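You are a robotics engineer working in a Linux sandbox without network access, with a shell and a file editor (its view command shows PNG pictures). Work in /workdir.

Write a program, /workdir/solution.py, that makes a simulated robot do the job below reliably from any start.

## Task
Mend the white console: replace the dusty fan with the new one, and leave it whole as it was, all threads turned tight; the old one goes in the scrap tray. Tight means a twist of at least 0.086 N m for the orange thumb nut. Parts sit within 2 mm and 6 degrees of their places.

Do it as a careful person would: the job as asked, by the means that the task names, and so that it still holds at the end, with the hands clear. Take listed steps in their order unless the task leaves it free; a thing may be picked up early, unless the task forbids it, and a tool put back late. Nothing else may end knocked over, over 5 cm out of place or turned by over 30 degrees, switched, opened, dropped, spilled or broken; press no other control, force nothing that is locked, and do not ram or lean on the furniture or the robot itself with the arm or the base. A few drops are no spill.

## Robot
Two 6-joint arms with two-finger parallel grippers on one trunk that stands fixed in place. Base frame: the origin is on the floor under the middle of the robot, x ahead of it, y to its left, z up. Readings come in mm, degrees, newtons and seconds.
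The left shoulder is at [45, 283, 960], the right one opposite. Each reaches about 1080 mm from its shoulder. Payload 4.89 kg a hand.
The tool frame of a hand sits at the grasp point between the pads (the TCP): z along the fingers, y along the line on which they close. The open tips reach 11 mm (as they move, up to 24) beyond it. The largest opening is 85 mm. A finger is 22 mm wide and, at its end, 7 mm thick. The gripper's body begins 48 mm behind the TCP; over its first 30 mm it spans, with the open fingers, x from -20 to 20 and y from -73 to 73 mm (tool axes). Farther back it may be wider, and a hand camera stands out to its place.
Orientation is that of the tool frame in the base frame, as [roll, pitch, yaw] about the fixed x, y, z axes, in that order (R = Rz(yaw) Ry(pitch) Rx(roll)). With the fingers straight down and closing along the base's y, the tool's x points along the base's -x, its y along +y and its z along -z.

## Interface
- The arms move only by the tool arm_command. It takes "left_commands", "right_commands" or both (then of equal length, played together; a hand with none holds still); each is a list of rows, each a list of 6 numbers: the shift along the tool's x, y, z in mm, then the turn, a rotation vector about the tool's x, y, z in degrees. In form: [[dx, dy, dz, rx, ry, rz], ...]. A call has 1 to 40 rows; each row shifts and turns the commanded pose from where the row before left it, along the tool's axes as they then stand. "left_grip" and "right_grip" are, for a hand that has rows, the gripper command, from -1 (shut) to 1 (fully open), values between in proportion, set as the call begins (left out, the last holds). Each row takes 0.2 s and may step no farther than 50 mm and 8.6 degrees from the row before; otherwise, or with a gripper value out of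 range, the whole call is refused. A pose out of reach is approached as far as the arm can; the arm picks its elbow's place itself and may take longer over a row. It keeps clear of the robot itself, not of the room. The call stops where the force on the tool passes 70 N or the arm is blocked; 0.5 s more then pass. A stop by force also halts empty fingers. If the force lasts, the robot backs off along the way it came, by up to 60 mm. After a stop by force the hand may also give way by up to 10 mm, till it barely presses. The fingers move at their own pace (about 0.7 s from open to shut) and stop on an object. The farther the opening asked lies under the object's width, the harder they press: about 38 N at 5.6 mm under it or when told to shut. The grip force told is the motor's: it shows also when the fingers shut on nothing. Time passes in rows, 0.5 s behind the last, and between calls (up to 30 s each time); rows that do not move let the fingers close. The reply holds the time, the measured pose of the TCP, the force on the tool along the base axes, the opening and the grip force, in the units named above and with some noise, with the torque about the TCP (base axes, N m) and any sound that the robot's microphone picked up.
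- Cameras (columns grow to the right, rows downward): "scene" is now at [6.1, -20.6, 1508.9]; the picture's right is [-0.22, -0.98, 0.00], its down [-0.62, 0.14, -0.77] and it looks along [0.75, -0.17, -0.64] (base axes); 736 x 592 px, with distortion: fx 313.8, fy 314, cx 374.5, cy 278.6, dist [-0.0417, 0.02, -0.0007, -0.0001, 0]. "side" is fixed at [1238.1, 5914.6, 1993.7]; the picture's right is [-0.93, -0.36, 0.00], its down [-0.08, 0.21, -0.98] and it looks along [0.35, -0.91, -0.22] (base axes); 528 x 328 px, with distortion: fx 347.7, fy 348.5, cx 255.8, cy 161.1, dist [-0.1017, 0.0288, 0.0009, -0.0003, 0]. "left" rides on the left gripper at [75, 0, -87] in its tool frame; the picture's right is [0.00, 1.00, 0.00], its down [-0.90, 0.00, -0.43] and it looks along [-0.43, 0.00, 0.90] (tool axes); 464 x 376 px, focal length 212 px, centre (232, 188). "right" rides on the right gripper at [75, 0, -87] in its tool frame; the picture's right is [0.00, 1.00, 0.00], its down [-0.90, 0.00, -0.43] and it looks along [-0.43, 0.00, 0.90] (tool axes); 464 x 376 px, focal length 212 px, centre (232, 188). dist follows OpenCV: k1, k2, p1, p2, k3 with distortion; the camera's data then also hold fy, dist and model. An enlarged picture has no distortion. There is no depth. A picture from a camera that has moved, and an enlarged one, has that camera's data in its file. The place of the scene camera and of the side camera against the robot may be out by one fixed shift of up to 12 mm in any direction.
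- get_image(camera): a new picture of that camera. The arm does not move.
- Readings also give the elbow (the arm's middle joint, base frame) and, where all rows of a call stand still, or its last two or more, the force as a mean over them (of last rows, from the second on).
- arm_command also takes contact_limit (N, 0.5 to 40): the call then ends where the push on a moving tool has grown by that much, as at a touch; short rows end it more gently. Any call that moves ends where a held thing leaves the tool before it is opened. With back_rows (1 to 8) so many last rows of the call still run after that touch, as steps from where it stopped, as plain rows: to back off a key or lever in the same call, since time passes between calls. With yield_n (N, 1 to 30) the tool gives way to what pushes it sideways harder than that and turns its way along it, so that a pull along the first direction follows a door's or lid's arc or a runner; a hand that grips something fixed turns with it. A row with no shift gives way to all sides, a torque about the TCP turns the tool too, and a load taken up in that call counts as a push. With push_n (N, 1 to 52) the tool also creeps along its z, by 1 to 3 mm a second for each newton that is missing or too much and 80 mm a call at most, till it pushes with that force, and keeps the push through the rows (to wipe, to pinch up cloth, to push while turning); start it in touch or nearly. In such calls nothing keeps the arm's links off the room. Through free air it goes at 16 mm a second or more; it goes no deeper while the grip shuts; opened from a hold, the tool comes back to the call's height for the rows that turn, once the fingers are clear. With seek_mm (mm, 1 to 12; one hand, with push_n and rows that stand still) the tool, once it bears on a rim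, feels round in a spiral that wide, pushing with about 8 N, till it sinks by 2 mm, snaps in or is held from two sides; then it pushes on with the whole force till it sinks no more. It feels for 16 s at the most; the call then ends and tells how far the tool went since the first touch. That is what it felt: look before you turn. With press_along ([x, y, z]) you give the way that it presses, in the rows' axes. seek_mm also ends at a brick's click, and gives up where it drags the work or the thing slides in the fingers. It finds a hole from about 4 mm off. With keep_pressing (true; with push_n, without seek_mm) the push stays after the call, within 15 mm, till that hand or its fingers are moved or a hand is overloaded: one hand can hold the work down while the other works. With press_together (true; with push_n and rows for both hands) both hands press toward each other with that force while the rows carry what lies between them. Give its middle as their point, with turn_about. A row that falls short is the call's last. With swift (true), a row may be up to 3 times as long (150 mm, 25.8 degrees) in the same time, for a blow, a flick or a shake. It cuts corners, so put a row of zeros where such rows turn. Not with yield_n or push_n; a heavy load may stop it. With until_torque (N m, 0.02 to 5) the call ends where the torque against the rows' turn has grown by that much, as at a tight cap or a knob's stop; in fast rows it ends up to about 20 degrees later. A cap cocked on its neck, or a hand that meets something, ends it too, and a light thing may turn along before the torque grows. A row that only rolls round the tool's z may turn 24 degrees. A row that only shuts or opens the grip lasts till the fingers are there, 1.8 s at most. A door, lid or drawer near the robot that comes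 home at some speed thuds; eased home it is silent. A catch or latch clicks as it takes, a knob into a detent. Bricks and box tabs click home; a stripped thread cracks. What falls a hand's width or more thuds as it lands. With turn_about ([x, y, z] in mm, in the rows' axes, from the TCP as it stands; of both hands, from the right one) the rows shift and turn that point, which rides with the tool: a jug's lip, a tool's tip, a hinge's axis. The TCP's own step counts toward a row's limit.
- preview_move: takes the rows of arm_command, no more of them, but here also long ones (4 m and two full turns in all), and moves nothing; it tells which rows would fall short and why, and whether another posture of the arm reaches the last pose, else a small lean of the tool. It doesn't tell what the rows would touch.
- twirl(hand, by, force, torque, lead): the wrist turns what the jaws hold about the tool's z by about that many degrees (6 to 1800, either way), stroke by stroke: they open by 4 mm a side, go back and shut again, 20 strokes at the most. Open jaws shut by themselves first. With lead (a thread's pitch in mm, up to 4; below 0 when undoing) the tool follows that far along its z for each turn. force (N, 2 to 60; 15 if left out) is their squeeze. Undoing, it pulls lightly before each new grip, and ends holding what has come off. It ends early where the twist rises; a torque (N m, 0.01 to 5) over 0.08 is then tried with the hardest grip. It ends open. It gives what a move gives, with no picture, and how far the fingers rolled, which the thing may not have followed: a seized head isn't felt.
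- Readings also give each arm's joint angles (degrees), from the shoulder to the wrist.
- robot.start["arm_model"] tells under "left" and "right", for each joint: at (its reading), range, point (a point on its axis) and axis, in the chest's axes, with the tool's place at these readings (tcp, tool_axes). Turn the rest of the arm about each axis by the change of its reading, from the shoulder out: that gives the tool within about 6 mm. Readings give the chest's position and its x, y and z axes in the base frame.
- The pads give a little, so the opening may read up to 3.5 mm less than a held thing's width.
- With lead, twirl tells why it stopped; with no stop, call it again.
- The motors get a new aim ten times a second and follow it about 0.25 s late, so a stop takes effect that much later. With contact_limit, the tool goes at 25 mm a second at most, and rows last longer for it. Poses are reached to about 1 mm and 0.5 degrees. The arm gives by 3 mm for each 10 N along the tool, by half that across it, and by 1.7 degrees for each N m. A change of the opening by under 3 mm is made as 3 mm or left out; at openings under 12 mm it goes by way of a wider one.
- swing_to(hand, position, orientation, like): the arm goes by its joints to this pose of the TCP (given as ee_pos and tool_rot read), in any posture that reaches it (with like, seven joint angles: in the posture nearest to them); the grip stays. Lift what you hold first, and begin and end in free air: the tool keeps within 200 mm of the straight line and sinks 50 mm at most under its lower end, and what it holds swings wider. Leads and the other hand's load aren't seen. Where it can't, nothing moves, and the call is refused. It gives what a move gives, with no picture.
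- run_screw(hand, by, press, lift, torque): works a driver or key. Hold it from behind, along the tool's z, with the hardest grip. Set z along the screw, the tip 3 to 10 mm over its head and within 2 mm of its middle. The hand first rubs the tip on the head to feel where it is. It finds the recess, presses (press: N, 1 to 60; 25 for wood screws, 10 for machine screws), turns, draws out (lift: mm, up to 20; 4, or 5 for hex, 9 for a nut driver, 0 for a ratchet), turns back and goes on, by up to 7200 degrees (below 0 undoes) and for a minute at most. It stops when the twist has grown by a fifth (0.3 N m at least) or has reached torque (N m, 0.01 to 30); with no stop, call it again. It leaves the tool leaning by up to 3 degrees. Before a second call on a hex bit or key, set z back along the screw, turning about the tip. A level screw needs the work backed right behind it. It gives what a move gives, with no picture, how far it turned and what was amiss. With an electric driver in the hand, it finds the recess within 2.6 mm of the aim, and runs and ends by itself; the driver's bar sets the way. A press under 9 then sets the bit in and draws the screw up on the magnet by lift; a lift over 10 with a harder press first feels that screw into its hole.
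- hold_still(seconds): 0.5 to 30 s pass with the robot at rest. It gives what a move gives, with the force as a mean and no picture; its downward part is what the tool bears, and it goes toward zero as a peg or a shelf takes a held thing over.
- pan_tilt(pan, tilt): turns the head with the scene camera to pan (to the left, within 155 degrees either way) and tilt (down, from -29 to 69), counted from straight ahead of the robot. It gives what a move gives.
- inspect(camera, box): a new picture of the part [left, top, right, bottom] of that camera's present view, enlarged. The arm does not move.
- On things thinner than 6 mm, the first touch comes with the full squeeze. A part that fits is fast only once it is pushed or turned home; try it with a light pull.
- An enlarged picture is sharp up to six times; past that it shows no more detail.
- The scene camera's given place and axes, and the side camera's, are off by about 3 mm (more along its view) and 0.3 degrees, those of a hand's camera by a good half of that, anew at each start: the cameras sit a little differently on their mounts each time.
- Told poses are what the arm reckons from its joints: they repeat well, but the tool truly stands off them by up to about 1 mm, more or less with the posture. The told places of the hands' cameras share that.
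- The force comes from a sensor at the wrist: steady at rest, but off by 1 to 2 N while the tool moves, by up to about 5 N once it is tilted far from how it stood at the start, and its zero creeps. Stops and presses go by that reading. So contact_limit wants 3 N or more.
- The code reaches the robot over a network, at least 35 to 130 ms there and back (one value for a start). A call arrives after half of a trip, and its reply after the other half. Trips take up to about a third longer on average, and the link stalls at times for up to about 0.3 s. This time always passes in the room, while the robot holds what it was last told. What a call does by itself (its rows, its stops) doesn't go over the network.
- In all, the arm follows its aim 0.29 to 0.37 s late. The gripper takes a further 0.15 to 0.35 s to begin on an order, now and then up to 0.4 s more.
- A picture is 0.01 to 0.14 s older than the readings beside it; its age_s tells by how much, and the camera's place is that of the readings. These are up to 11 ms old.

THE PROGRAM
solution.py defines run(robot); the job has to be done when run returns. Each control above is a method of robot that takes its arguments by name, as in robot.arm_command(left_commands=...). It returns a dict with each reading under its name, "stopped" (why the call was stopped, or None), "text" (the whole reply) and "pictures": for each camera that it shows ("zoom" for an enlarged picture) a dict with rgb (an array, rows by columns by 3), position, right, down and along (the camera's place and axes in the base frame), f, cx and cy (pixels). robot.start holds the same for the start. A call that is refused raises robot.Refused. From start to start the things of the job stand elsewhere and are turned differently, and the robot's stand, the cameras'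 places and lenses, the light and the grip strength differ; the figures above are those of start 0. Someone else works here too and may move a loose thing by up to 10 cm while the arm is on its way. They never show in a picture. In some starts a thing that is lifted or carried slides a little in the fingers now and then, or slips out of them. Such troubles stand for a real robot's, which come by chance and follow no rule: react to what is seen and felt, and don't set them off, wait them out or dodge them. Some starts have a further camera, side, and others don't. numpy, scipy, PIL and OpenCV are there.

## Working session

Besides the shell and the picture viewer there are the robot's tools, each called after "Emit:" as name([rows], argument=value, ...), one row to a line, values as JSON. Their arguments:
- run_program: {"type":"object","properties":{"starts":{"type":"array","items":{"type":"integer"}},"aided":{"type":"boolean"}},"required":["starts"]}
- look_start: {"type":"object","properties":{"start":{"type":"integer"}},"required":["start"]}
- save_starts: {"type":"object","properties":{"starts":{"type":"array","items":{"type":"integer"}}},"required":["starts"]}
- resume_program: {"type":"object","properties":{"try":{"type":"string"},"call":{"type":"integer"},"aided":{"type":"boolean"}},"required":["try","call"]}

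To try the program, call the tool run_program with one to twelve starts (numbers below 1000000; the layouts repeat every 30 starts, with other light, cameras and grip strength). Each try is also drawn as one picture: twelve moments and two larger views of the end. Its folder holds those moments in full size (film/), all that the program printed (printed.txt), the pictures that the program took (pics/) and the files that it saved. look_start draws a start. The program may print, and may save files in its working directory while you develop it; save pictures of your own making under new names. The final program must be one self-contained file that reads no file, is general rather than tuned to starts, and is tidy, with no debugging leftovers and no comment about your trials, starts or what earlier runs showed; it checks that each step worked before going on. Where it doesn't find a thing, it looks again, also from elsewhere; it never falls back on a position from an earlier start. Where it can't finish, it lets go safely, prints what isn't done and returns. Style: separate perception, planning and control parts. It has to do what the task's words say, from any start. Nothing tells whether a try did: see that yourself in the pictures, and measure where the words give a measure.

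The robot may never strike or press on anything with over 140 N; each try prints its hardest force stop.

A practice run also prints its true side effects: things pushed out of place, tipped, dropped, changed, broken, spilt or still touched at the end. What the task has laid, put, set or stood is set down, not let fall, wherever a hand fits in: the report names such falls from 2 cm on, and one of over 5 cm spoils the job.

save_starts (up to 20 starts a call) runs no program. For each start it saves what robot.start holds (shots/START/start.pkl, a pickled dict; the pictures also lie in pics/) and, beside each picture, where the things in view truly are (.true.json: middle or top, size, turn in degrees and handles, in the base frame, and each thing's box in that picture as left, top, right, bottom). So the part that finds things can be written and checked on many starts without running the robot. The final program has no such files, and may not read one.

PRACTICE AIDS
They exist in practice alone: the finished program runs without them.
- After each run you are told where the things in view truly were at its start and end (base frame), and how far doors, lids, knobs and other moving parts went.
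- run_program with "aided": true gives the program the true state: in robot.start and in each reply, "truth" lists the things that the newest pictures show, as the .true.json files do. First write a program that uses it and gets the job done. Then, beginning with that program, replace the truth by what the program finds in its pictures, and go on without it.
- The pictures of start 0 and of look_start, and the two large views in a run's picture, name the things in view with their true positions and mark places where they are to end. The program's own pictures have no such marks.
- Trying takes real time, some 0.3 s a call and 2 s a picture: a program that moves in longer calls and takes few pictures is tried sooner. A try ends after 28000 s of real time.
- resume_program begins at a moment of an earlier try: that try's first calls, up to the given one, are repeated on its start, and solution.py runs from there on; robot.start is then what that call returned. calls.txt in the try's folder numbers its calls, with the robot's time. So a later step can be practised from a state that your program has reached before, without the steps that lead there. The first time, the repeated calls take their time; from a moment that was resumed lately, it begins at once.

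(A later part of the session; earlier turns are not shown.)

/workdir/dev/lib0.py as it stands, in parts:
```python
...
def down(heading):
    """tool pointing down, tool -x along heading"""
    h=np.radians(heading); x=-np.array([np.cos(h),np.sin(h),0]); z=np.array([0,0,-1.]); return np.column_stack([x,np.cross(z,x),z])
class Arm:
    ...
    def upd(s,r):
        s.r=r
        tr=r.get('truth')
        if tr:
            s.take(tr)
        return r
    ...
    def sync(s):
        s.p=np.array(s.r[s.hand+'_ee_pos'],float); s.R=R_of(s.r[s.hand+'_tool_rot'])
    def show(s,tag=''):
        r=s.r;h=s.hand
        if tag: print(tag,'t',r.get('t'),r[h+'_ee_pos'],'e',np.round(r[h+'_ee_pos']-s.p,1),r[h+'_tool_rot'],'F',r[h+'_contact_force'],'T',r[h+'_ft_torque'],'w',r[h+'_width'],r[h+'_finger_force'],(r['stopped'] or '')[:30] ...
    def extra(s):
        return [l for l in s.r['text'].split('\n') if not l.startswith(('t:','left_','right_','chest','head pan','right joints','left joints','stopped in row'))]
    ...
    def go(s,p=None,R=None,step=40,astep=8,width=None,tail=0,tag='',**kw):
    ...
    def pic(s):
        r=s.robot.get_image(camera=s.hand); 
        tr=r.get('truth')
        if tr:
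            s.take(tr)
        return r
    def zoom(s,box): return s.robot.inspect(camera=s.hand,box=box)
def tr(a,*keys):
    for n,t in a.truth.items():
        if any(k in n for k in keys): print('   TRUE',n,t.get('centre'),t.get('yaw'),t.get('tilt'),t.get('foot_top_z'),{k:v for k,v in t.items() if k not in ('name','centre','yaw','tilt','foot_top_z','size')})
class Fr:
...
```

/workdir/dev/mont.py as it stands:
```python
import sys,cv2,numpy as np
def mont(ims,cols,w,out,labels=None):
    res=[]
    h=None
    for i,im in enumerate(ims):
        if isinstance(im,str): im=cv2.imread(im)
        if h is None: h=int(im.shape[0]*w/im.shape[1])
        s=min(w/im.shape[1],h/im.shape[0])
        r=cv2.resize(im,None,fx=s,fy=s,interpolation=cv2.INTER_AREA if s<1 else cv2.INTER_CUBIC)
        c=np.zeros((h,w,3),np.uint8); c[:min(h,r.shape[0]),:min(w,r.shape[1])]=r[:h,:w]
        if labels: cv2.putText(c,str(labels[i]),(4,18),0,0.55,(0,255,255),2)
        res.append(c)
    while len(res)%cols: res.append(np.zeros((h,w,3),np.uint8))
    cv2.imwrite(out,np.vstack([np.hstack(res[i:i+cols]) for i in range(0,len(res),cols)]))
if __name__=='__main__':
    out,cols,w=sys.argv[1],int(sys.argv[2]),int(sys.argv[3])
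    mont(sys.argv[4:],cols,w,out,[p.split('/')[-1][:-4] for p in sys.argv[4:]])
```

Emit:
resume_program(try="006_start0", call=29, aided=true)

```text
start 0: the program ran to its end; ended at 191 s after 18 calls; force stops 0; side effects: none; picture: runs/007_start0/film.png
truly, at the start (base frame, mm): new fan middle [489.0, -18.0, 757.0], turned -169.0 degrees; fan hatch middle [711.0, -110.0, 821.0], turned -45.0 degrees; scrap top [626.0, 110.0, 754.0], turned -45.0 degrees; yellow small plug middle [534.0, 252.0, 749.0], turned 135.0 degrees; blue flat plug middle [512.0, 285.0, 749.0], turned 135.0 degrees; purple small plug middle [478.0, 304.0, 749.0], turned 135.0 degrees; scrap tray middle [626.0, 110.0, 762.0], turned -45.0 degrees; red flat plug middle [457.0, 337.0, 749.0], turned 135.0 degrees; yellow lead middle [633.0, 352.0, 747.0]; blue lead middle [614.0, 386.0, 747.0]; purple lead middle [578.0, 404.0, 747.0]; green small plug middle [423.0, 357.0, 749.0], turned 135.0 degrees; lead mat middle [582.0, 408.0, 742.0], turned -45.0 degrees; red lead middle [559.0, 438.0, 747.0]; white console middle [711.0, -110.0, 784.0], turned -45.0 degrees; green lead middle [523.0, 457.0, 747.0]
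truly, at the end (base frame, mm): new fan middle [489.0, -18.0, 757.0], turned -169.0 degrees; fan guard middle [711.0, -110.0, 796.0], turned -45.0 degrees; dust filter middle [942.0, -204.0, 757.0], turned -45.0 degrees; orange thumb nut middle [675.0, -110.0, 801.0], turned 165.0 degrees; orange thumb nut middle [746.0, -110.0, 798.0], turned -45.0 degrees; fan hatch middle [859.0, -315.0, 759.0], turned -45.0 degrees; dusty fan middle [711.0, -110.0, 783.0], turned -45.0 degrees; scrap top [626.0, 110.0, 754.0], turned -45.0 degrees; white console middle [711.0, -110.0, 784.0], turned -45.0 degrees; console work board middle [732.0, -88.0, 749.0], turned -45.0 degrees; scrap tray middle [626.0, 110.0, 762.0], turned -45.0 degrees; yellow small plug middle [534.0, 252.0, 749.0], turned 135.0 degrees; blue flat plug middle [512.0, 285.0, 749.0], turned 135.0 degrees; purple small plug middle [478.0, 304.0, 749.0], turned 135.0 degrees; red flat plug middle [457.0, 337.0, 749.0], turned 135.0 degrees; yellow lead middle [633.0, 352.0, 747.0]
fine t 44.7 [676.1, -109.9, 835.2] e [0.5 0.1 0.2] [179.8, 0.1, 134.6] F [-0.1, -0.6, 0.2] T [0.07, -0.01, 0.01] w 25.8 0.0  []
fine t 45.8 [675.9, -110.0, 835.1] e [0.3 0.  0.1] [-179.8, 0.3, 135.1] F [0.1, -0.8, -0.4] T [0.11, 0.01, 0.0] w 25.8 0.1  []
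fine t 46.9 [674.7, -109.7, 835.2] e [-0.9  0.3  0.2] [179.8, 0.1, 135.1] F [0.0, -0.9, -0.6] T [0.1, 0.0, 0.0] w 25.8 0.1  []
fine t 48.0 [675.9, -110.2, 835.2] e [ 0.3 -0.2  0.2] [-179.9, -0.4, 135.1] F [-0.2, -0.6, -0.4] T [0.07, -0.03, -0.01] w 25.8 0.1  []
touch t 51.2 [676.2, -110.0, 816.1] e [0.6 0.  6.1] [-180.0, -0.3, 135.1] F [0.4, -0.3, 0.4] T [0.06, 0.02, 0.01] w 25.8 0.3 stopped in row 13 (right hand) []
up t 52.3 [675.1, -110.0, 818.0] e [-0.5  0.  -0.1] [-179.9, -0.4, 135.1] F [0.0, -0.4, 0.1] T [0.05, -0.01, -0.01] w 25.8 0.1  []
grip t 54.4 [675.4, -109.8, 818.1] e [-0.2  0.2  0. ] [179.8, -0.4, 135.1] F [1.0, 2.6, -0.4] T [0.1, -0.03, 0.0] w 16.0 16.8  []
twirl t 66.0 [676.2, -109.9, 818.5] e [0.6 0.1 0.4] [179.6, 0.0, -45.2] F [-0.3, -0.4, -0.6] T [0.04, -0.04, 0.01] w 24.8 0.0  ['fingers rolled: -180.0', 'strokes: 2']
   TRUE orange thumb nut0 [675.0, -110.0, 798.0] 135.0 0 [793.0, 803.0] {}
   TRUE orange thumb nut1 [746.0, -110.0, 798.0] -45.0 0 [793.0, 803.0] {}
twirl t 127.7 [675.9, -109.9, 819.7] e [0.3 0.1 1.6] [179.3, -0.7, -44.5] F [0.9, -0.4, -1.4] T [0.06, 0.11, 0.01] w 24.8 0.1  ['fingers rolled: -720.0', 'strokes: 5']
   TRUE orange thumb nut0 [675.0, -110.0, 800.0] 135.0 0 [795.0, 805.0] {}
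   TRUE orange thumb nut1 [746.0, -110.0, 798.0] -45.0 0 [793.0, 803.0] {}
twirl t 190.3 [675.2, -109.7, 821.3] e [-0.4  0.3  3.2] [179.5, -0.5, -14.7] F [0.7, -0.5, -0.6] T [0.04, 0.09, 0.0] w 24.8 0.1  ['fingers rolled: -750.0', 'strokes: 5']
   TRUE orange thumb nut0 [675.0, -110.0, 801.0] 165.0 0 [796.0, 806.0] {}
   TRUE orange thumb nut1 [746.0, -110.0, 798.0] -45.0 0 [793.0, 803.0] {}
```

```bash
cd /workdir; d=$(ls -d runs/* | tail -1); cat $d/printed.txt | cut -c1-420;  python3 dev/mont.py dev/t.png 4 450 $(ls $d/pics/*.png | tail -7)
```

```text
fine t 44.7 [676.1, -109.9, 835.2] e [0.5 0.1 0.2] [179.8, 0.1, 134.6] F [-0.1, -0.6, 0.2] T [0.07, -0.01, 0.01] w 25.8 0.0  []
fine t 45.8 [675.9, -110.0, 835.1] e [0.3 0.  0.1] [-179.8, 0.3, 135.1] F [0.1, -0.8, -0.4] T [0.11, 0.01, 0.0] w 25.8 0.1  []
fine t 46.9 [674.7, -109.7, 835.2] e [-0.9  0.3  0.2] [179.8, 0.1, 135.1] F [0.0, -0.9, -0.6] T [0.1, 0.0, 0.0] w 25.8 0.1  []
fine t 48.0 [675.9, -110.2, 835.2] e [ 0.3 -0.2  0.2] [-179.9, -0.4, 135.1] F [-0.2, -0.6, -0.4] T [0.07, -0.03, -0.01] w 25.8 0.1  []
touch t 51.2 [676.2, -110.0, 816.1] e [0.6 0.  6.1] [-180.0, -0.3, 135.1] F [0.4, -0.3, 0.4] T [0.06, 0.02, 0.01] w 25.8 0.3 stopped in row 13 (right hand) []
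up t 52.3 [675.1, -110.0, 818.0] e [-0.5  0.  -0.1] [-179.9, -0.4, 135.1] F [0.0, -0.4, 0.1] T [0.05, -0.01, -0.01] w 25.8 0.1  []
grip t 54.4 [675.4, -109.8, 818.1] e [-0.2  0.2  0. ] [179.8, -0.4, 135.1] F [1.0, 2.6, -0.4] T [0.1, -0.03, 0.0] w 16.0 16.8  []
twirl t 66.0 [676.2, -109.9, 818.5] e [0.6 0.1 0.4] [179.6, 0.0, -45.2] F [-0.3, -0.4, -0.6] T [0.04, -0.04, 0.01] w 24.8 0.0  ['fingers rolled: -180.0', 'strokes: 2']
   TRUE orange thumb nut0 [675.0, -110.0, 798.0] 135.0 0 [793.0, 803.0] {}
   TRUE orange thumb nut1 [746.0, -110.0, 798.0] -45.0 0 [793.0, 803.0] {}
twirl t 127.7 [675.9, -109.9, 819.7] e [0.3 0.1 1.6] [179.3, -0.7, -44.5] F [0.9, -0.4, -1.4] T [0.06, 0.11, 0.01] w 24.8 0.1  ['fingers rolled: -720.0', 'strokes: 5']
   TRUE orange thumb nut0 [675.0, -110.0, 800.0] 135.0 0 [795.0, 805.0] {}
   TRUE orange thumb nut1 [746.0, -110.0, 798.0] -45.0 0 [793.0, 803.0] {}
twirl t 190.3 [675.2, -109.7, 821.3] e [-0.4  0.3  3.2] [179.5, -0.5, -14.7] F [0.7, -0.5, -0.6] T [0.04, 0.09, 0.0] w 24.8 0.1  ['fingers rolled: -750.0', 'strokes: 5']
   TRUE orange thumb nut0 [675.0, -110.0, 801.0] 165.0 0 [796.0, 806.0] {}
   TRUE orange thumb nut1 [746.0, -110.0, 798.0] -45.0 0 [793.0, 803.0] {}
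```

View /workdir/dev/t.png

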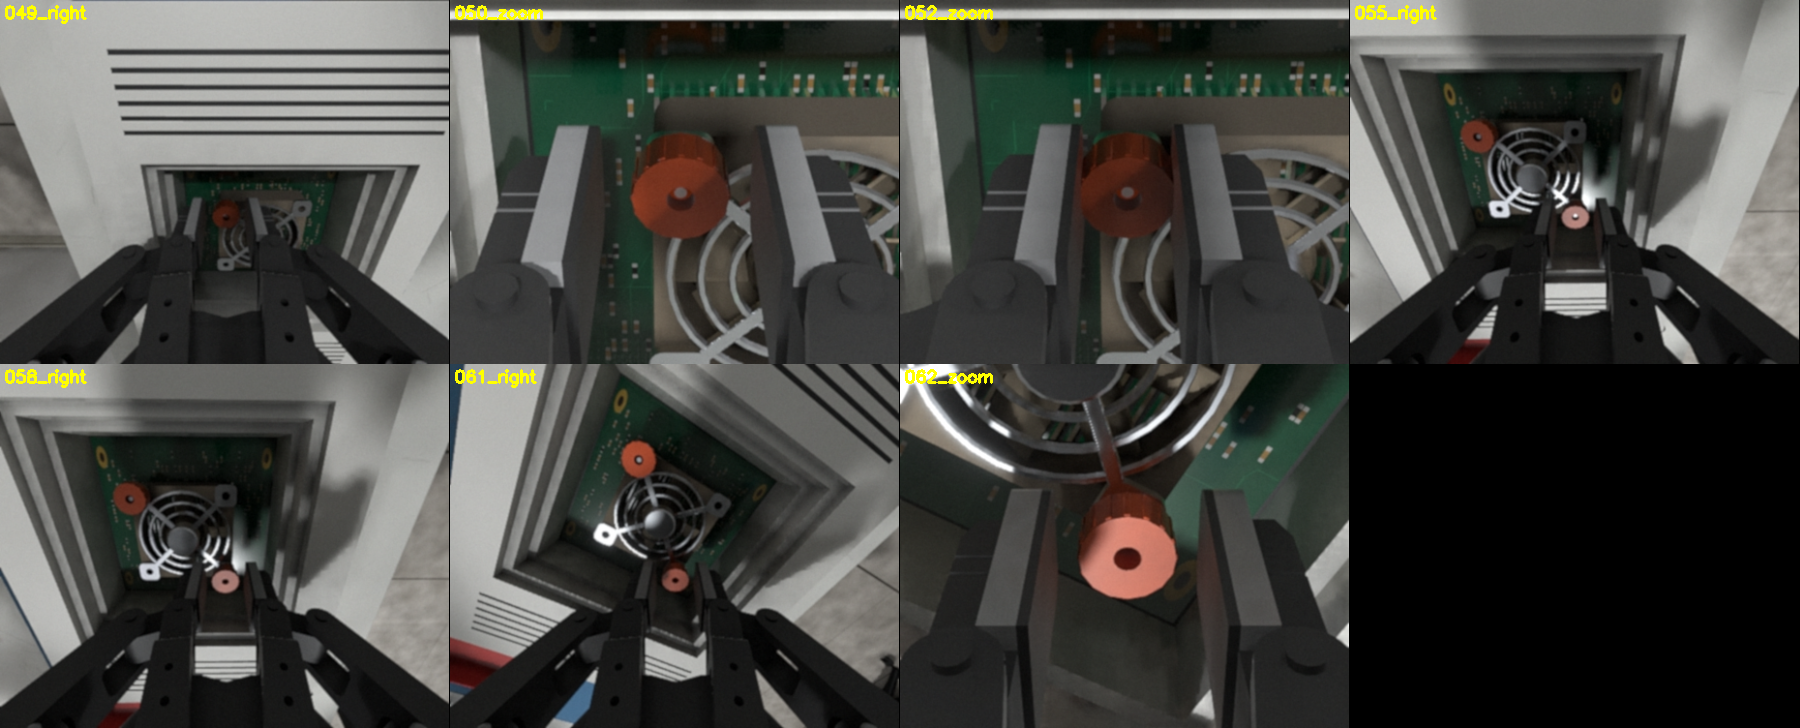

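```bash
cd /workdir; tail -2 runs/007_start0/calls.txt | cut -c1-100; cat dev/lib0.py - > solution.py <<'E'
def run(robot):
    a=Arm(robot,'right')
    P=Fr([711,-110],-45); R=down(-45)
    for i in range(5):
        a.upd(robot.twirl(hand='right',by=-720,force=30,lead=-0.7)); a.show('twirl'); a.pic(); tr(a,'nut0')
        if a.r['right_width']<18: break
    a.zoom([170,170,294,270])
    a.sync()
    a.go(a.p+[0,0,15],step=3,tail=2,tag='lift')
    a.zoom([170,170,294,270]);a.pic(); tr(a,'nut')
E
```

```text
46 190.5 s get_image
47 190.6 s inspect
```

Emit:
resume_program(try="007_start0", call=47, aided=true)

```text
start 0: the program ran to its end; ended at 239 s after 6 calls; force stops 0; side effects: gc nut0 is still touched; picture: runs/008_start0/film.png
truly, at the start (base frame, mm): new fan middle [489.0, -18.0, 757.0], turned -169.0 degrees; fan hatch middle [711.0, -110.0, 821.0], turned -45.0 degrees; scrap top [626.0, 110.0, 754.0], turned -45.0 degrees; yellow small plug middle [534.0, 252.0, 749.0], turned 135.0 degrees; blue flat plug middle [512.0, 285.0, 749.0], turned 135.0 degrees; purple small plug middle [478.0, 304.0, 749.0], turned 135.0 degrees; scrap tray middle [626.0, 110.0, 762.0], turned -45.0 degrees; red flat plug middle [457.0, 337.0, 749.0], turned 135.0 degrees; yellow lead middle [633.0, 352.0, 747.0]; blue lead middle [614.0, 386.0, 747.0]; purple lead middle [578.0, 404.0, 747.0]; green small plug middle [423.0, 357.0, 749.0], turned 135.0 degrees; lead mat middle [582.0, 408.0, 742.0], turned -45.0 degrees; red lead middle [559.0, 438.0, 747.0]; white console middle [711.0, -110.0, 784.0], turned -45.0 degrees; green lead middle [523.0, 457.0, 747.0]
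truly, at the end (base frame, mm): new fan middle [489.0, -18.0, 757.0], turned -169.0 degrees; fan guard middle [711.0, -110.0, 796.0], turned -45.0 degrees; dust filter middle [942.0, -204.0, 757.0], turned -45.0 degrees; orange thumb nut middle [675.0, -110.0, 822.0], turned -15.0 degrees; orange thumb nut middle [746.0, -110.0, 798.0], turned -45.0 degrees; fan hatch middle [859.0, -315.0, 759.0], turned -45.0 degrees; dusty fan middle [711.0, -110.0, 783.0], turned -45.0 degrees; scrap top [626.0, 110.0, 754.0], turned -45.0 degrees; white console middle [711.0, -110.0, 784.0], turned -45.0 degrees; console work board middle [732.0, -88.0, 749.0], turned -45.0 degrees; scrap tray middle [626.0, 110.0, 762.0], turned -45.0 degrees; yellow small plug middle [534.0, 252.0, 749.0], turned 135.0 degrees; blue flat plug middle [512.0, 285.0, 749.0], turned 135.0 degrees; purple small plug middle [478.0, 304.0, 749.0], turned 135.0 degrees; red flat plug middle [457.0, 337.0, 749.0], turned 135.0 degrees; yellow lead middle [633.0, 352.0, 747.0]
twirl t 235.9 [675.5, -109.8, 828.2] e [ 0.4 -0.2  6.7] [179.9, -0.5, -14.4] F [0.6, -0.6, -1.0] T [0.06, 0.08, 0.0] w 16.0 37.9 it has come off its thread and ['fingers rolled: -540.0', 'strokes: 4', 'stopped: it has come off its thread and is still held']
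   TRUE orange thumb nut0 [675.0, -110.0, 808.0] -15.0 1 [802.0, 813.0] {}
lift t 238.3 [675.5, -110.1, 842.3] e [ 0.  -0.3 -0.9] [179.9, -0.5, -14.4] F [0.4, -0.5, -0.5] T [0.05, 0.05, 0.01] w 16.0 38.1  []
   TRUE orange thumb nut0 [675.0, -110.0, 822.0] -15.0 1 [817.0, 827.0] {}
   TRUE orange thumb nut1 [746.0, -110.0, 798.0] -45.0 0 [793.0, 803.0] {}
```

```bash
cd /workdir; d=$(ls -d runs/* | tail -1); python3 dev/mont.py dev/t.png 4 450 $(ls $d/pics/*.png | tail -4)
```

```text
(no output)
```

View /workdir/dev/t.png

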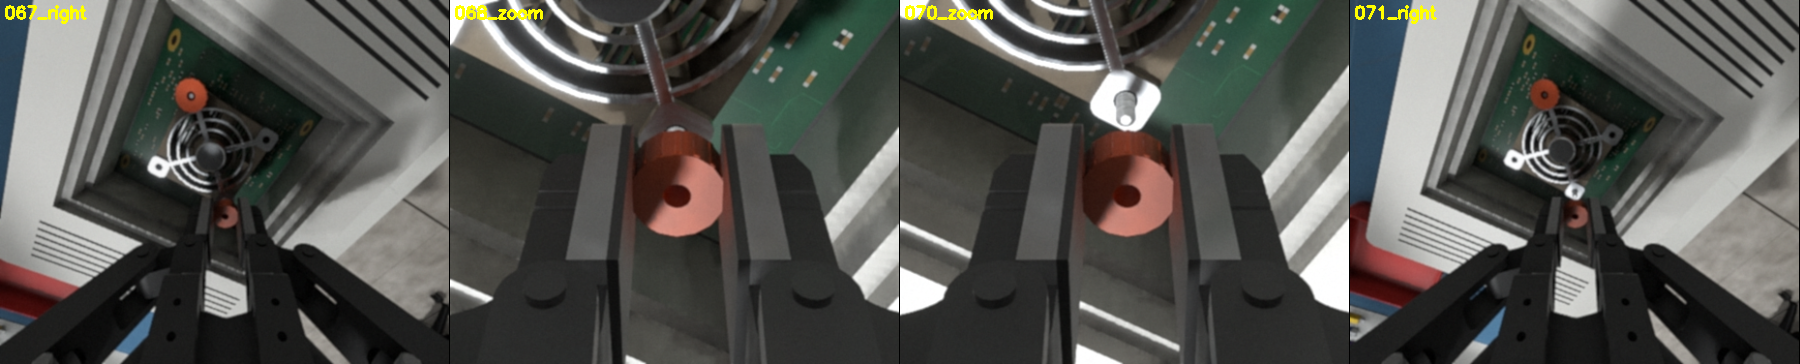

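```bash
cd /workdir; cat >> dev/lib0.py <<'E'
def allow(a): return a.r[a.hand+"_joint angles"][6]
def roll(a,deg,dz=0,width=None,tag='',per=24,tail=0,**kw):
    n=int(np.ceil(abs(deg)/per))
    k={a.hand+'_commands':[[0,0,dz/n,0,0,deg/n]]*n+[[0]*6]*tail}
    if width is not None: k[a.hand+'_grip']=float(np.clip(width/42.5-1,-1,1))
    a.upd(a.robot.arm_command(**k,**kw)); a.sync(); a.show(tag)
def grip(a,width,tag=''):
    a.upd(a.robot.arm_command(**{a.hand+'_commands':[[0]*6],a.hand+'_grip':float(np.clip(width/42.5-1,-1,1))})); a.sync(); a.show(tag)
E
cat dev/lib0.py - > solution.py <<'E'
def run(robot):
    a=Arm(robot,'right')
    a.upd(robot.hold_still(seconds=0.5)); a.sync()
    print(allow(a),a.r.get("right joints allow a turn about the tool's z of"))
    a.go(a.p-[0,0,26],step=3,contact_limit=4,tag='down')
    a.pic(); tr(a,'nut0')
    roll(a,0.1,1.0,tag='press',tail=2)
    roll(a,-165-allow(a),0,tag='back'); print(allow(a))
    for i in range(3):
        roll(a,330,0.64,tag='fwd',until_torque=0.06); print(allow(a))
        if i==0: 
            a.pic(); tr(a,'nut0')
        grip(a,24,'open')
        roll(a,-165-allow(a),0,tag='back')
        grip(a,13,'close')
    a.pic(); tr(a,'nut0')
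    for i in range(3):
        a.upd(robot.twirl(hand='right',by=1800,force=20,lead=0.7,torque=0.12)); a.show('twirl'); a.pic(); tr(a,'nut0')
        if a.r['stopped']: break
E
```

```text
(no output)
```

Emit:
resume_program(try="008_start0", call=53, aided=true)

```text
start 0: the program ran to its end; ended at 353 s after 21 calls; force stops 0; side effects: none; picture: runs/009_start0/film.png
truly, at the start (base frame, mm): new fan middle [489.0, -18.0, 757.0], turned -169.0 degrees; fan hatch middle [711.0, -110.0, 821.0], turned -45.0 degrees; scrap top [626.0, 110.0, 754.0], turned -45.0 degrees; yellow small plug middle [534.0, 252.0, 749.0], turned 135.0 degrees; blue flat plug middle [512.0, 285.0, 749.0], turned 135.0 degrees; purple small plug middle [478.0, 304.0, 749.0], turned 135.0 degrees; scrap tray middle [626.0, 110.0, 762.0], turned -45.0 degrees; red flat plug middle [457.0, 337.0, 749.0], turned 135.0 degrees; yellow lead middle [633.0, 352.0, 747.0]; blue lead middle [614.0, 386.0, 747.0]; purple lead middle [578.0, 404.0, 747.0]; green small plug middle [423.0, 357.0, 749.0], turned 135.0 degrees; lead mat middle [582.0, 408.0, 742.0], turned -45.0 degrees; red lead middle [559.0, 438.0, 747.0]; white console middle [711.0, -110.0, 784.0], turned -45.0 degrees; green lead middle [523.0, 457.0, 747.0]
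truly, at the end (base frame, mm): new fan middle [489.0, -18.0, 757.0], turned -169.0 degrees; fan guard middle [710.0, -110.0, 796.0], turned -45.0 degrees; dust filter middle [942.0, -204.0, 757.0], turned -45.0 degrees; orange thumb nut middle [675.0, -110.0, 798.0], turned -47.0 degrees; orange thumb nut middle [746.0, -110.0, 798.0], turned -45.0 degrees; fan hatch middle [859.0, -315.0, 759.0], turned -45.0 degrees; dusty fan middle [710.0, -110.0, 783.0], turned -45.0 degrees; scrap top [626.0, 110.0, 754.0], turned -45.0 degrees; white console middle [710.0, -110.0, 784.0], turned -45.0 degrees; console work board middle [732.0, -88.0, 749.0], turned -45.0 degrees; scrap tray middle [626.0, 110.0, 762.0], turned -45.0 degrees; yellow small plug middle [534.0, 252.0, 749.0], turned 135.0 degrees; blue flat plug middle [512.0, 285.0, 749.0], turned 135.0 degrees; purple small plug middle [478.0, 304.0, 749.0], turned 135.0 degrees; red flat plug middle [457.0, 337.0, 749.0], turned 135.0 degrees; yellow lead middle [633.0, 352.0, 747.0]
9.9 None
down t 242.1 [675.5, -109.8, 822.6] e [0.  0.2 6.2] [179.9, -0.5, -14.4] F [0.3, -0.6, 0.2] T [0.09, 0.05, 0.0] w 16.0 37.9 stopped in row 9 (right hand): []
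   TRUE orange thumb nut0 [675.0, -110.0, 802.0] -15.0 0 [797.0, 807.0] {}
press t 243.5 [675.5, -109.8, 822.6] e [0. 0. 0.] [179.9, -0.5, -14.4] F [-0.3, -0.6, 2.3] T [0.04, 0.01, 0.01] w 16.0 38.0  []
back t 244.4 [675.5, -109.9, 822.4] e [0. 0. 0.] [179.9, -0.5, 0.6] F [0.5, -0.9, 2.3] T [0.11, 0.11, -0.04] w 15.6 37.4  []
-165.0
fwd t 248.9 [675.7, -110.0, 821.7] e [0. 0. 0.] [179.7, -0.2, 30.9] F [-0.4, -1.6, 0.6] T [0.11, 0.05, 0.02] w 15.3 38.3  []
164.7
   TRUE orange thumb nut0 [675.0, -110.0, 801.0] 12.0 0 [796.0, 806.0] {}
open t 250.5 [675.7, -110.1, 821.7] e [0. 0. 0.] [179.7, -0.2, 30.9] F [0.3, -0.7, 0.1] T [0.08, 0.05, 0.01] w 24.1 0.1  []
back t 254.0 [675.9, -110.0, 822.0] e [0. 0. 0.] [179.8, -0.5, 0.4] F [0.9, -0.7, -0.6] T [0.08, 0.12, 0.01] w 24.1 0.1  []
close t 255.5 [676.0, -110.0, 822.0] e [0. 0. 0.] [179.8, -0.5, 0.5] F [1.1, -0.8, -0.4] T [0.12, 0.16, -0.01] w 15.6 17.2  []
fwd t 260.3 [676.0, -109.8, 821.2] e [0. 0. 0.] [179.7, -0.1, 30.6] F [1.2, -1.0, -0.3] T [0.12, 0.06, 0.0] w 15.0 17.2  []
165.0
open t 261.6 [676.0, -109.9, 821.2] e [0. 0. 0.] [179.7, -0.2, 30.6] F [0.5, -0.6, -0.2] T [0.07, 0.06, 0.0] w 24.5 0.1  []
back t 265.2 [675.7, -109.9, 821.6] e [0. 0. 0.] [179.9, -0.6, 0.3] F [0.0, -0.7, -0.1] T [0.08, 0.0, 0.0] w 24.5 0.0  []
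close t 266.5 [675.8, -110.1, 821.6] e [0. 0. 0.] [179.8, -0.6, 0.5] F [0.6, -1.0, -0.3] T [0.13, 0.07, 0.0] w 16.0 16.9  []
fwd t 271.9 [675.8, -109.8, 821.2] e [0. 0. 0.] [179.8, -0.4, 30.2] F [0.7, -0.1, 0.1] T [0.02, 0.13, 0.0] w 15.6 18.1  []
165.4
open t 274.4 [675.1, -109.5, 821.4] e [0. 0. 0.] [179.8, -0.3, 30.7] F [0.5, -0.8, 0.0] T [0.11, 0.08, 0.02] w 24.1 0.0  []
back t 278.0 [675.6, -109.7, 821.4] e [0. 0. 0.] [179.7, -0.6, 0.4] F [0.2, -0.6, -0.3] T [0.07, 0.04, 0.01] w 24.1 0.0  []
close t 279.3 [675.6, -109.8, 821.5] e [0. 0. 0.] [179.7, -0.6, 0.3] F [0.5, -0.5, -0.4] T [0.07, 0.08, 0.02] w 16.0 17.5  []
   TRUE orange thumb nut0 [675.0, -110.0, 800.0] 86.0 0 [795.0, 805.0] {}
twirl t 352.7 [675.6, -109.8, 819.2] e [ 0.   0.  -2.3] [-179.8, 1.2, 110.9] F [0.5, -0.4, -0.7] T [0.03, 0.07, 0.01] w 24.8 0.1 the twist at the wrist rose to ['fingers rolled: 1156.0', 'strokes: 8', 'stopped: the twist at the wrist rose to the torque asked for']
   TRUE orange thumb nut0 [675.0, -110.0, 798.0] -47.0 0 [793.0, 803.0] {}
```

```bash
cd /workdir; d=$(ls -d runs/* | tail -1); head -9 $d/printed.txt | cut -c1-250
```

```text
-149.9 None
down t 242.1 [675.5, -109.8, 822.6] e [0.  0.2 6.2] [179.9, -0.5, -14.4] F [0.3, -0.6, 0.2] T [0.09, 0.05, 0.0] w 16.0 37.9 stopped in row 9 (right hand): []
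   TRUE orange thumb nut0 [675.0, -110.0, 802.0] -15.0 0 [797.0, 807.0] {}
press t 243.5 [675.5, -109.8, 822.6] e [0. 0. 0.] [179.9, -0.5, -14.4] F [-0.3, -0.6, 2.3] T [0.04, 0.01, 0.01] w 16.0 38.0  []
back t 244.4 [675.5, -109.9, 822.4] e [0. 0. 0.] [179.9, -0.5, 0.6] F [0.5, -0.9, 2.3] T [0.11, 0.11, -0.04] w 15.6 37.4  []
-165.0
fwd t 248.9 [675.7, -110.0, 821.7] e [0. 0. 0.] [179.7, -0.2, 30.9] F [-0.4, -1.6, 0.6] T [0.11, 0.05, 0.02] w 15.3 38.3  []
164.7
   TRUE orange thumb nut0 [675.0, -110.0, 801.0] 12.0 0 [796.0, 806.0] {}
```

```bash
cd /workdir; tail -1 runs/009_start0/calls.txt | cut -c1-100; cat dev/lib0.py - > solution.py <<'E'
def run(robot):
    a=Arm(robot,'right')
    a.upd(robot.hold_still(seconds=0.5)); a.sync()
    roll(a,-40-allow(a))
    grip(a,0,'grip')
    out=[]
    def rec(): out.append((round(allow(a)),a.r['right_ft_torque'][2])+tuple(a.extra()))
    for i in range(10):
        roll(a,-6,tail=2); rec()
    print(out); out.clear(); a.pic(); tr(a,'nut0')
    for i in range(30):
        roll(a,6,tail=2); rec()
        if a.extra(): break
    print(out); a.pic(); tr(a,'nut0','console')
E
```

```text
74 352.8 s get_image
```

Emit:
resume_program(try="009_start0", call=74, aided=true)

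```text
start 0: the program ran to its end; ended at 410 s after 45 calls; force stops 0; side effects: gc nut0 is still touched; picture: runs/010_start0/film.png
truly, at the start (base frame, mm): new fan middle [489.0, -18.0, 757.0], turned -169.0 degrees; fan hatch middle [711.0, -110.0, 821.0], turned -45.0 degrees; scrap top [626.0, 110.0, 754.0], turned -45.0 degrees; yellow small plug middle [534.0, 252.0, 749.0], turned 135.0 degrees; blue flat plug middle [512.0, 285.0, 749.0], turned 135.0 degrees; purple small plug middle [478.0, 304.0, 749.0], turned 135.0 degrees; scrap tray middle [626.0, 110.0, 762.0], turned -45.0 degrees; red flat plug middle [457.0, 337.0, 749.0], turned 135.0 degrees; yellow lead middle [633.0, 352.0, 747.0]; blue lead middle [614.0, 386.0, 747.0]; purple lead middle [578.0, 404.0, 747.0]; green small plug middle [423.0, 357.0, 749.0], turned 135.0 degrees; lead mat middle [582.0, 408.0, 742.0], turned -45.0 degrees; red lead middle [559.0, 438.0, 747.0]; white console middle [711.0, -110.0, 784.0], turned -45.0 degrees; green lead middle [523.0, 457.0, 747.0]
truly, at the end (base frame, mm): new fan middle [489.0, -18.0, 757.0], turned -169.0 degrees; fan guard middle [710.0, -110.0, 796.0], turned -45.0 degrees; dust filter middle [942.0, -204.0, 757.0], turned -45.0 degrees; orange thumb nut middle [675.0, -110.0, 798.0], turned -88.0 degrees; orange thumb nut middle [746.0, -110.0, 798.0], turned -45.0 degrees; fan hatch middle [859.0, -315.0, 759.0], turned -45.0 degrees; dusty fan middle [710.0, -110.0, 783.0], turned -45.0 degrees; scrap top [626.0, 110.0, 754.0], turned -45.0 degrees; white console middle [710.0, -110.0, 784.0], turned -45.0 degrees; console work board middle [732.0, -88.0, 749.0], turned -45.0 degrees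; scrap tray middle [626.0, 110.0, 762.0], turned -45.0 degrees; yellow small plug middle [534.0, 252.0, 749.0], turned 135.0 degrees; blue flat plug middle [512.0, 285.0, 749.0], turned 135.0 degrees; purple small plug middle [478.0, 304.0, 749.0], turned 135.0 degrees; red flat plug middle [457.0, 337.0, 749.0], turned 135.0 degrees; yellow lead middle [633.0, 352.0, 747.0]
grip t 357.1 [675.4, -109.6, 819.1] e [0. 0. 0.] [-179.2, -0.6, -123.5] F [0.5, 0.5, -0.2] T [0.26, 0.2, 0.06] w 15.6 37.4  []
[(-46, 0.07), (-52, -0.04), (-58, 0.01), (-64, 0.01), (-70, 0.0), (-76, 0.0), (-82, 0.0), (-88, 0.0), (-94, 0.0), (-100, -0.02)]
   TRUE orange thumb nut0 [675.0, -110.0, 798.0] 3.0 0 [793.0, 803.0] {}
[(-94, 0.0), (-88, -0.01), (-82, 0.0), (-76, 0.01), (-70, 0.04), (-64, 0.02), (-58, 0.04), (-52, 0.06), (-46, 0.07), (-40, 0.07), (-34, 0.09), (-28, 0.12), (-22, 0.12), (-16, 0.22), (-10, 0.2), (-5, 0.2), (2, 0.16), (8, 0.11), (13, 0.06), (20, 0.04), (26, -0.03), (32, 0.0), (37, 0.21), (43, 0.15), (50, 0.15), (55, 0.12), (62, 0.13), (68, 0.02), (74, -0.1), (80, 0.05)]
   TRUE orange thumb nut0 [675.0, -110.0, 798.0] -88.0 0 [793.0, 803.0] {}
   TRUE white console [710.0, -110.0, 784.0] -45.0 0 [750.0, 818.0] {}
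   TRUE console work board [732.0, -88.0, 749.0] -45.0 0 [740.0, 759.0] {}
```

```bash
cd /workdir; cat > dev/geo.py <<'E'
import numpy as np, cv2, json, pickle, glob
def load(png):
    d=json.load(open(png[:-4]+'.json')); d={k:(np.array(v,float) if isinstance(v,list) else v) for k,v in d.items()}
    d['rgb']=cv2.imread(png)[:,:,::-1].copy(); return d
def project(p,X):
    M=np.array([p['right'],p['down'],p['along']]); c=(X-p['position'])@M.T
    x,y=c[...,0]/c[...,2],c[...,1]/c[...,2]
    if 'dist' in p:
        k1,k2,p1,p2,k3=p['dist']; r=x*x+y*y; g=1+k1*r+k2*r*r+k3*r**3
        x,y=x*g+2*p1*x*y+p2*(r+2*x*x),y*g+p1*(r+2*y*y)+2*p2*x*y
    return np.stack([p['f']*x+p['cx'],p.get('fy',p['f'])*y+p['cy']],-1),c[...,2]
def ortho(p,c,yaw,z,ur,vr,res):
    u=np.array([np.cos(np.radians(yaw)),np.sin(np.radians(yaw)),0]); v=np.array([-u[1],u[0],0])
    U,V=np.meshgrid(np.arange(ur[0],ur[1],res),np.arange(vr[1],vr[0],-res))
    X=np.array([c[0],c[1],z])+U[...,None]*u+V[...,None]*v
    uv,d=project(p,X); uv[d<=0]=-1
    return cv2.remap(p['rgb'],(uv[...,0]-.5).astype(np.float32),(uv[...,1]-.5).astype(np.float32),cv2.INTER_LINEAR)
def truth(s):
    T={}
    for f in glob.glob(f'shots/{s}/pics/*.true.json'):
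        for t in json.load(open(f))['things']: T[t['name']]=t
    return T
def grid(im,ur,vr,res,step,col=(0,255,255)):
    im=im.copy()
    for U in np.arange(np.ceil(ur[0]/step)*step,ur[1],step):
        x=int(round((U-ur[0])/res)); cv2.line(im,(x,0),(x,8),col); cv2.putText(im,'%g'%U,(x-10,20),0,0.35,col)
        for V in np.arange(np.ceil(vr[0]/step)*step,vr[1],step): cv2.circle(im,(x,int(round((vr[1]-V)/res))),1,col,-1)
    for V in np.arange(np.ceil(vr[0]/step)*step,vr[1],step):
        y=int(round((vr[1]-V)/res)); cv2.putText(im,'%g'%V,(2,y+4),0,0.35,col)
    return im
E
python3 -c "
import sys; sys.path.insert(0,'dev')
from geo import *; from mont import mont
ims=[]
for s in (14,29,21,26):
    h=truth(s)['fan hatch']; p=load(f'shots/{s}/pics/000_scene.png')
    ims.append(grid(ortho(p,h['centre'],h['yaw'],740,(-800,700),(-350,600),2)[:,:,::-1],(-800,700),(-350,600),2,100))
mont(ims,2,750,'dev/t.png')
for s in range(30):
    T=truth(s);h=T['fan hatch'];a=np.radians(h['yaw']);M=np.array([[np.cos(a),np.sin(a)],[-np.sin(a),np.cos(a)]])
    f=lambda c: np.round(M@(np.array(c[:2])-h['centre'][:2])).astype(int).tolist()
    print(s,'base',f([60,-420]),'fan',f(T['new fan']['centre']),'tray',f(T['scrap tray']['centre']),'leadmat',f(T['lead mat']['centre']) if 'lead mat' in T else None,'leaflet',(f(T['console leaflet']['centre']),T['console leaflet']['yaw']-h['yaw']) if 'console leaflet' in T else None)
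"
```

```text
0 base [-241, -680] fan [-222, -92] tray [-216, 95] leadmat [-457, 275] leaflet None
1 base [-240, -779] fan [-283, -86] tray [-214, 95] leadmat None leaflet None
2 base [-240, -779] fan [-275, -91] tray [-214, 95] leadmat [-457, 276] leaflet None
3 base [-340, -680] fan [-184, -136] tray [-214, 95] leadmat [-456, 275] leaflet None
4 base [-341, -779] fan [-280, -58] tray [-216, 95] leadmat [-457, 275] leaflet None
5 base [-60, -365] fan [-267, -71] tray [-215, 95] leadmat [-457, 275] leaflet ([-44, 357], -6.0)
6 base [-191, -730] fan [-202, -88] tray [-215, 95] leadmat [-457, 275] leaflet None
7 base [-241, -829] fan [-284, -97] tray [-216, 95] leadmat [-457, 275] leaflet None
8 base [-341, -779] fan [-214, -91] tray [-242, 38] leadmat [-457, 275] leaflet None
9 base [-240, -730] fan [-219, -109] tray [-215, 95] leadmat [-457, 274] leaflet None
10 base [-191, -779] fan [-214, -122] tray [-216, 95] leadmat [-457, 275] leaflet None
11 base [-141, -829] fan [-191, -86] tray [-215, 95] leadmat [-457, 275] leaflet ([-115, 368], 9.0)
12 base [-291, -829] fan [-269, -71] tray [-215, 95] leadmat None leaflet None
13 base [-191, -779] fan [-257, -62] tray [-216, 95] leadmat None leaflet None
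14 base [-241, -680] fan [-217, -66] tray [-216, 95] leadmat [-457, 275] leaflet ([-18, 333], -10.0)
15 base [-291, -680] fan [-246, -102] tray [-215, 95] leadmat [-457, 275] leaflet None
16 base [-291, -780] fan [-235, -74] tray [-215, 95] leadmat [-457, 274] leaflet None
17 base [-191, -730] fan [-180, -124] tray [-215, 95] leadmat None leaflet None
18 base [-110, -365] fan [-232, -114] tray [-215, 95] leadmat None leaflet None
19 base [-241, -680] fan [-221, -54] tray [-216, 95] leadmat [-457, 275] leaflet None
20 base [-191, -779] fan [-230, -49] tray [-216, 95] leadmat [-457, 275] leaflet None
21 base [-60, -365] fan [-234, -106] tray [-215, 95] leadmat [-457, 275] leaflet None
22 base [-110, -365] fan [-261, -101] tray [-241, 22] leadmat [-457, 275] leaflet None
23 base [-291, -729] fan [-220, -73] tray [-215, 96] leadmat [-457, 276] leaflet None
24 base [-191, -779] fan [-259, -105] tray [-216, 95] leadmat None leaflet None
25 base [-141, -780] fan [-253, -83] tray [-215, 95] leadmat [-457, 274] leaflet None
26 base [-291, -680] fan [-252, -131] tray [-257, 15] leadmat [-457, 275] leaflet None
27 base [-191, -730] fan [-185, -98] tray [-215, 95] leadmat [-457, 275] leaflet ([-76, 327], -2.0)
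28 base [-291, -680] fan [-204, -70] tray [-215, 95] leadmat [-457, 275] leaflet None
29 base [-291, -729] fan [-211, -66] tray [-215, 96] leadmat [-457, 276] leaflet None
```

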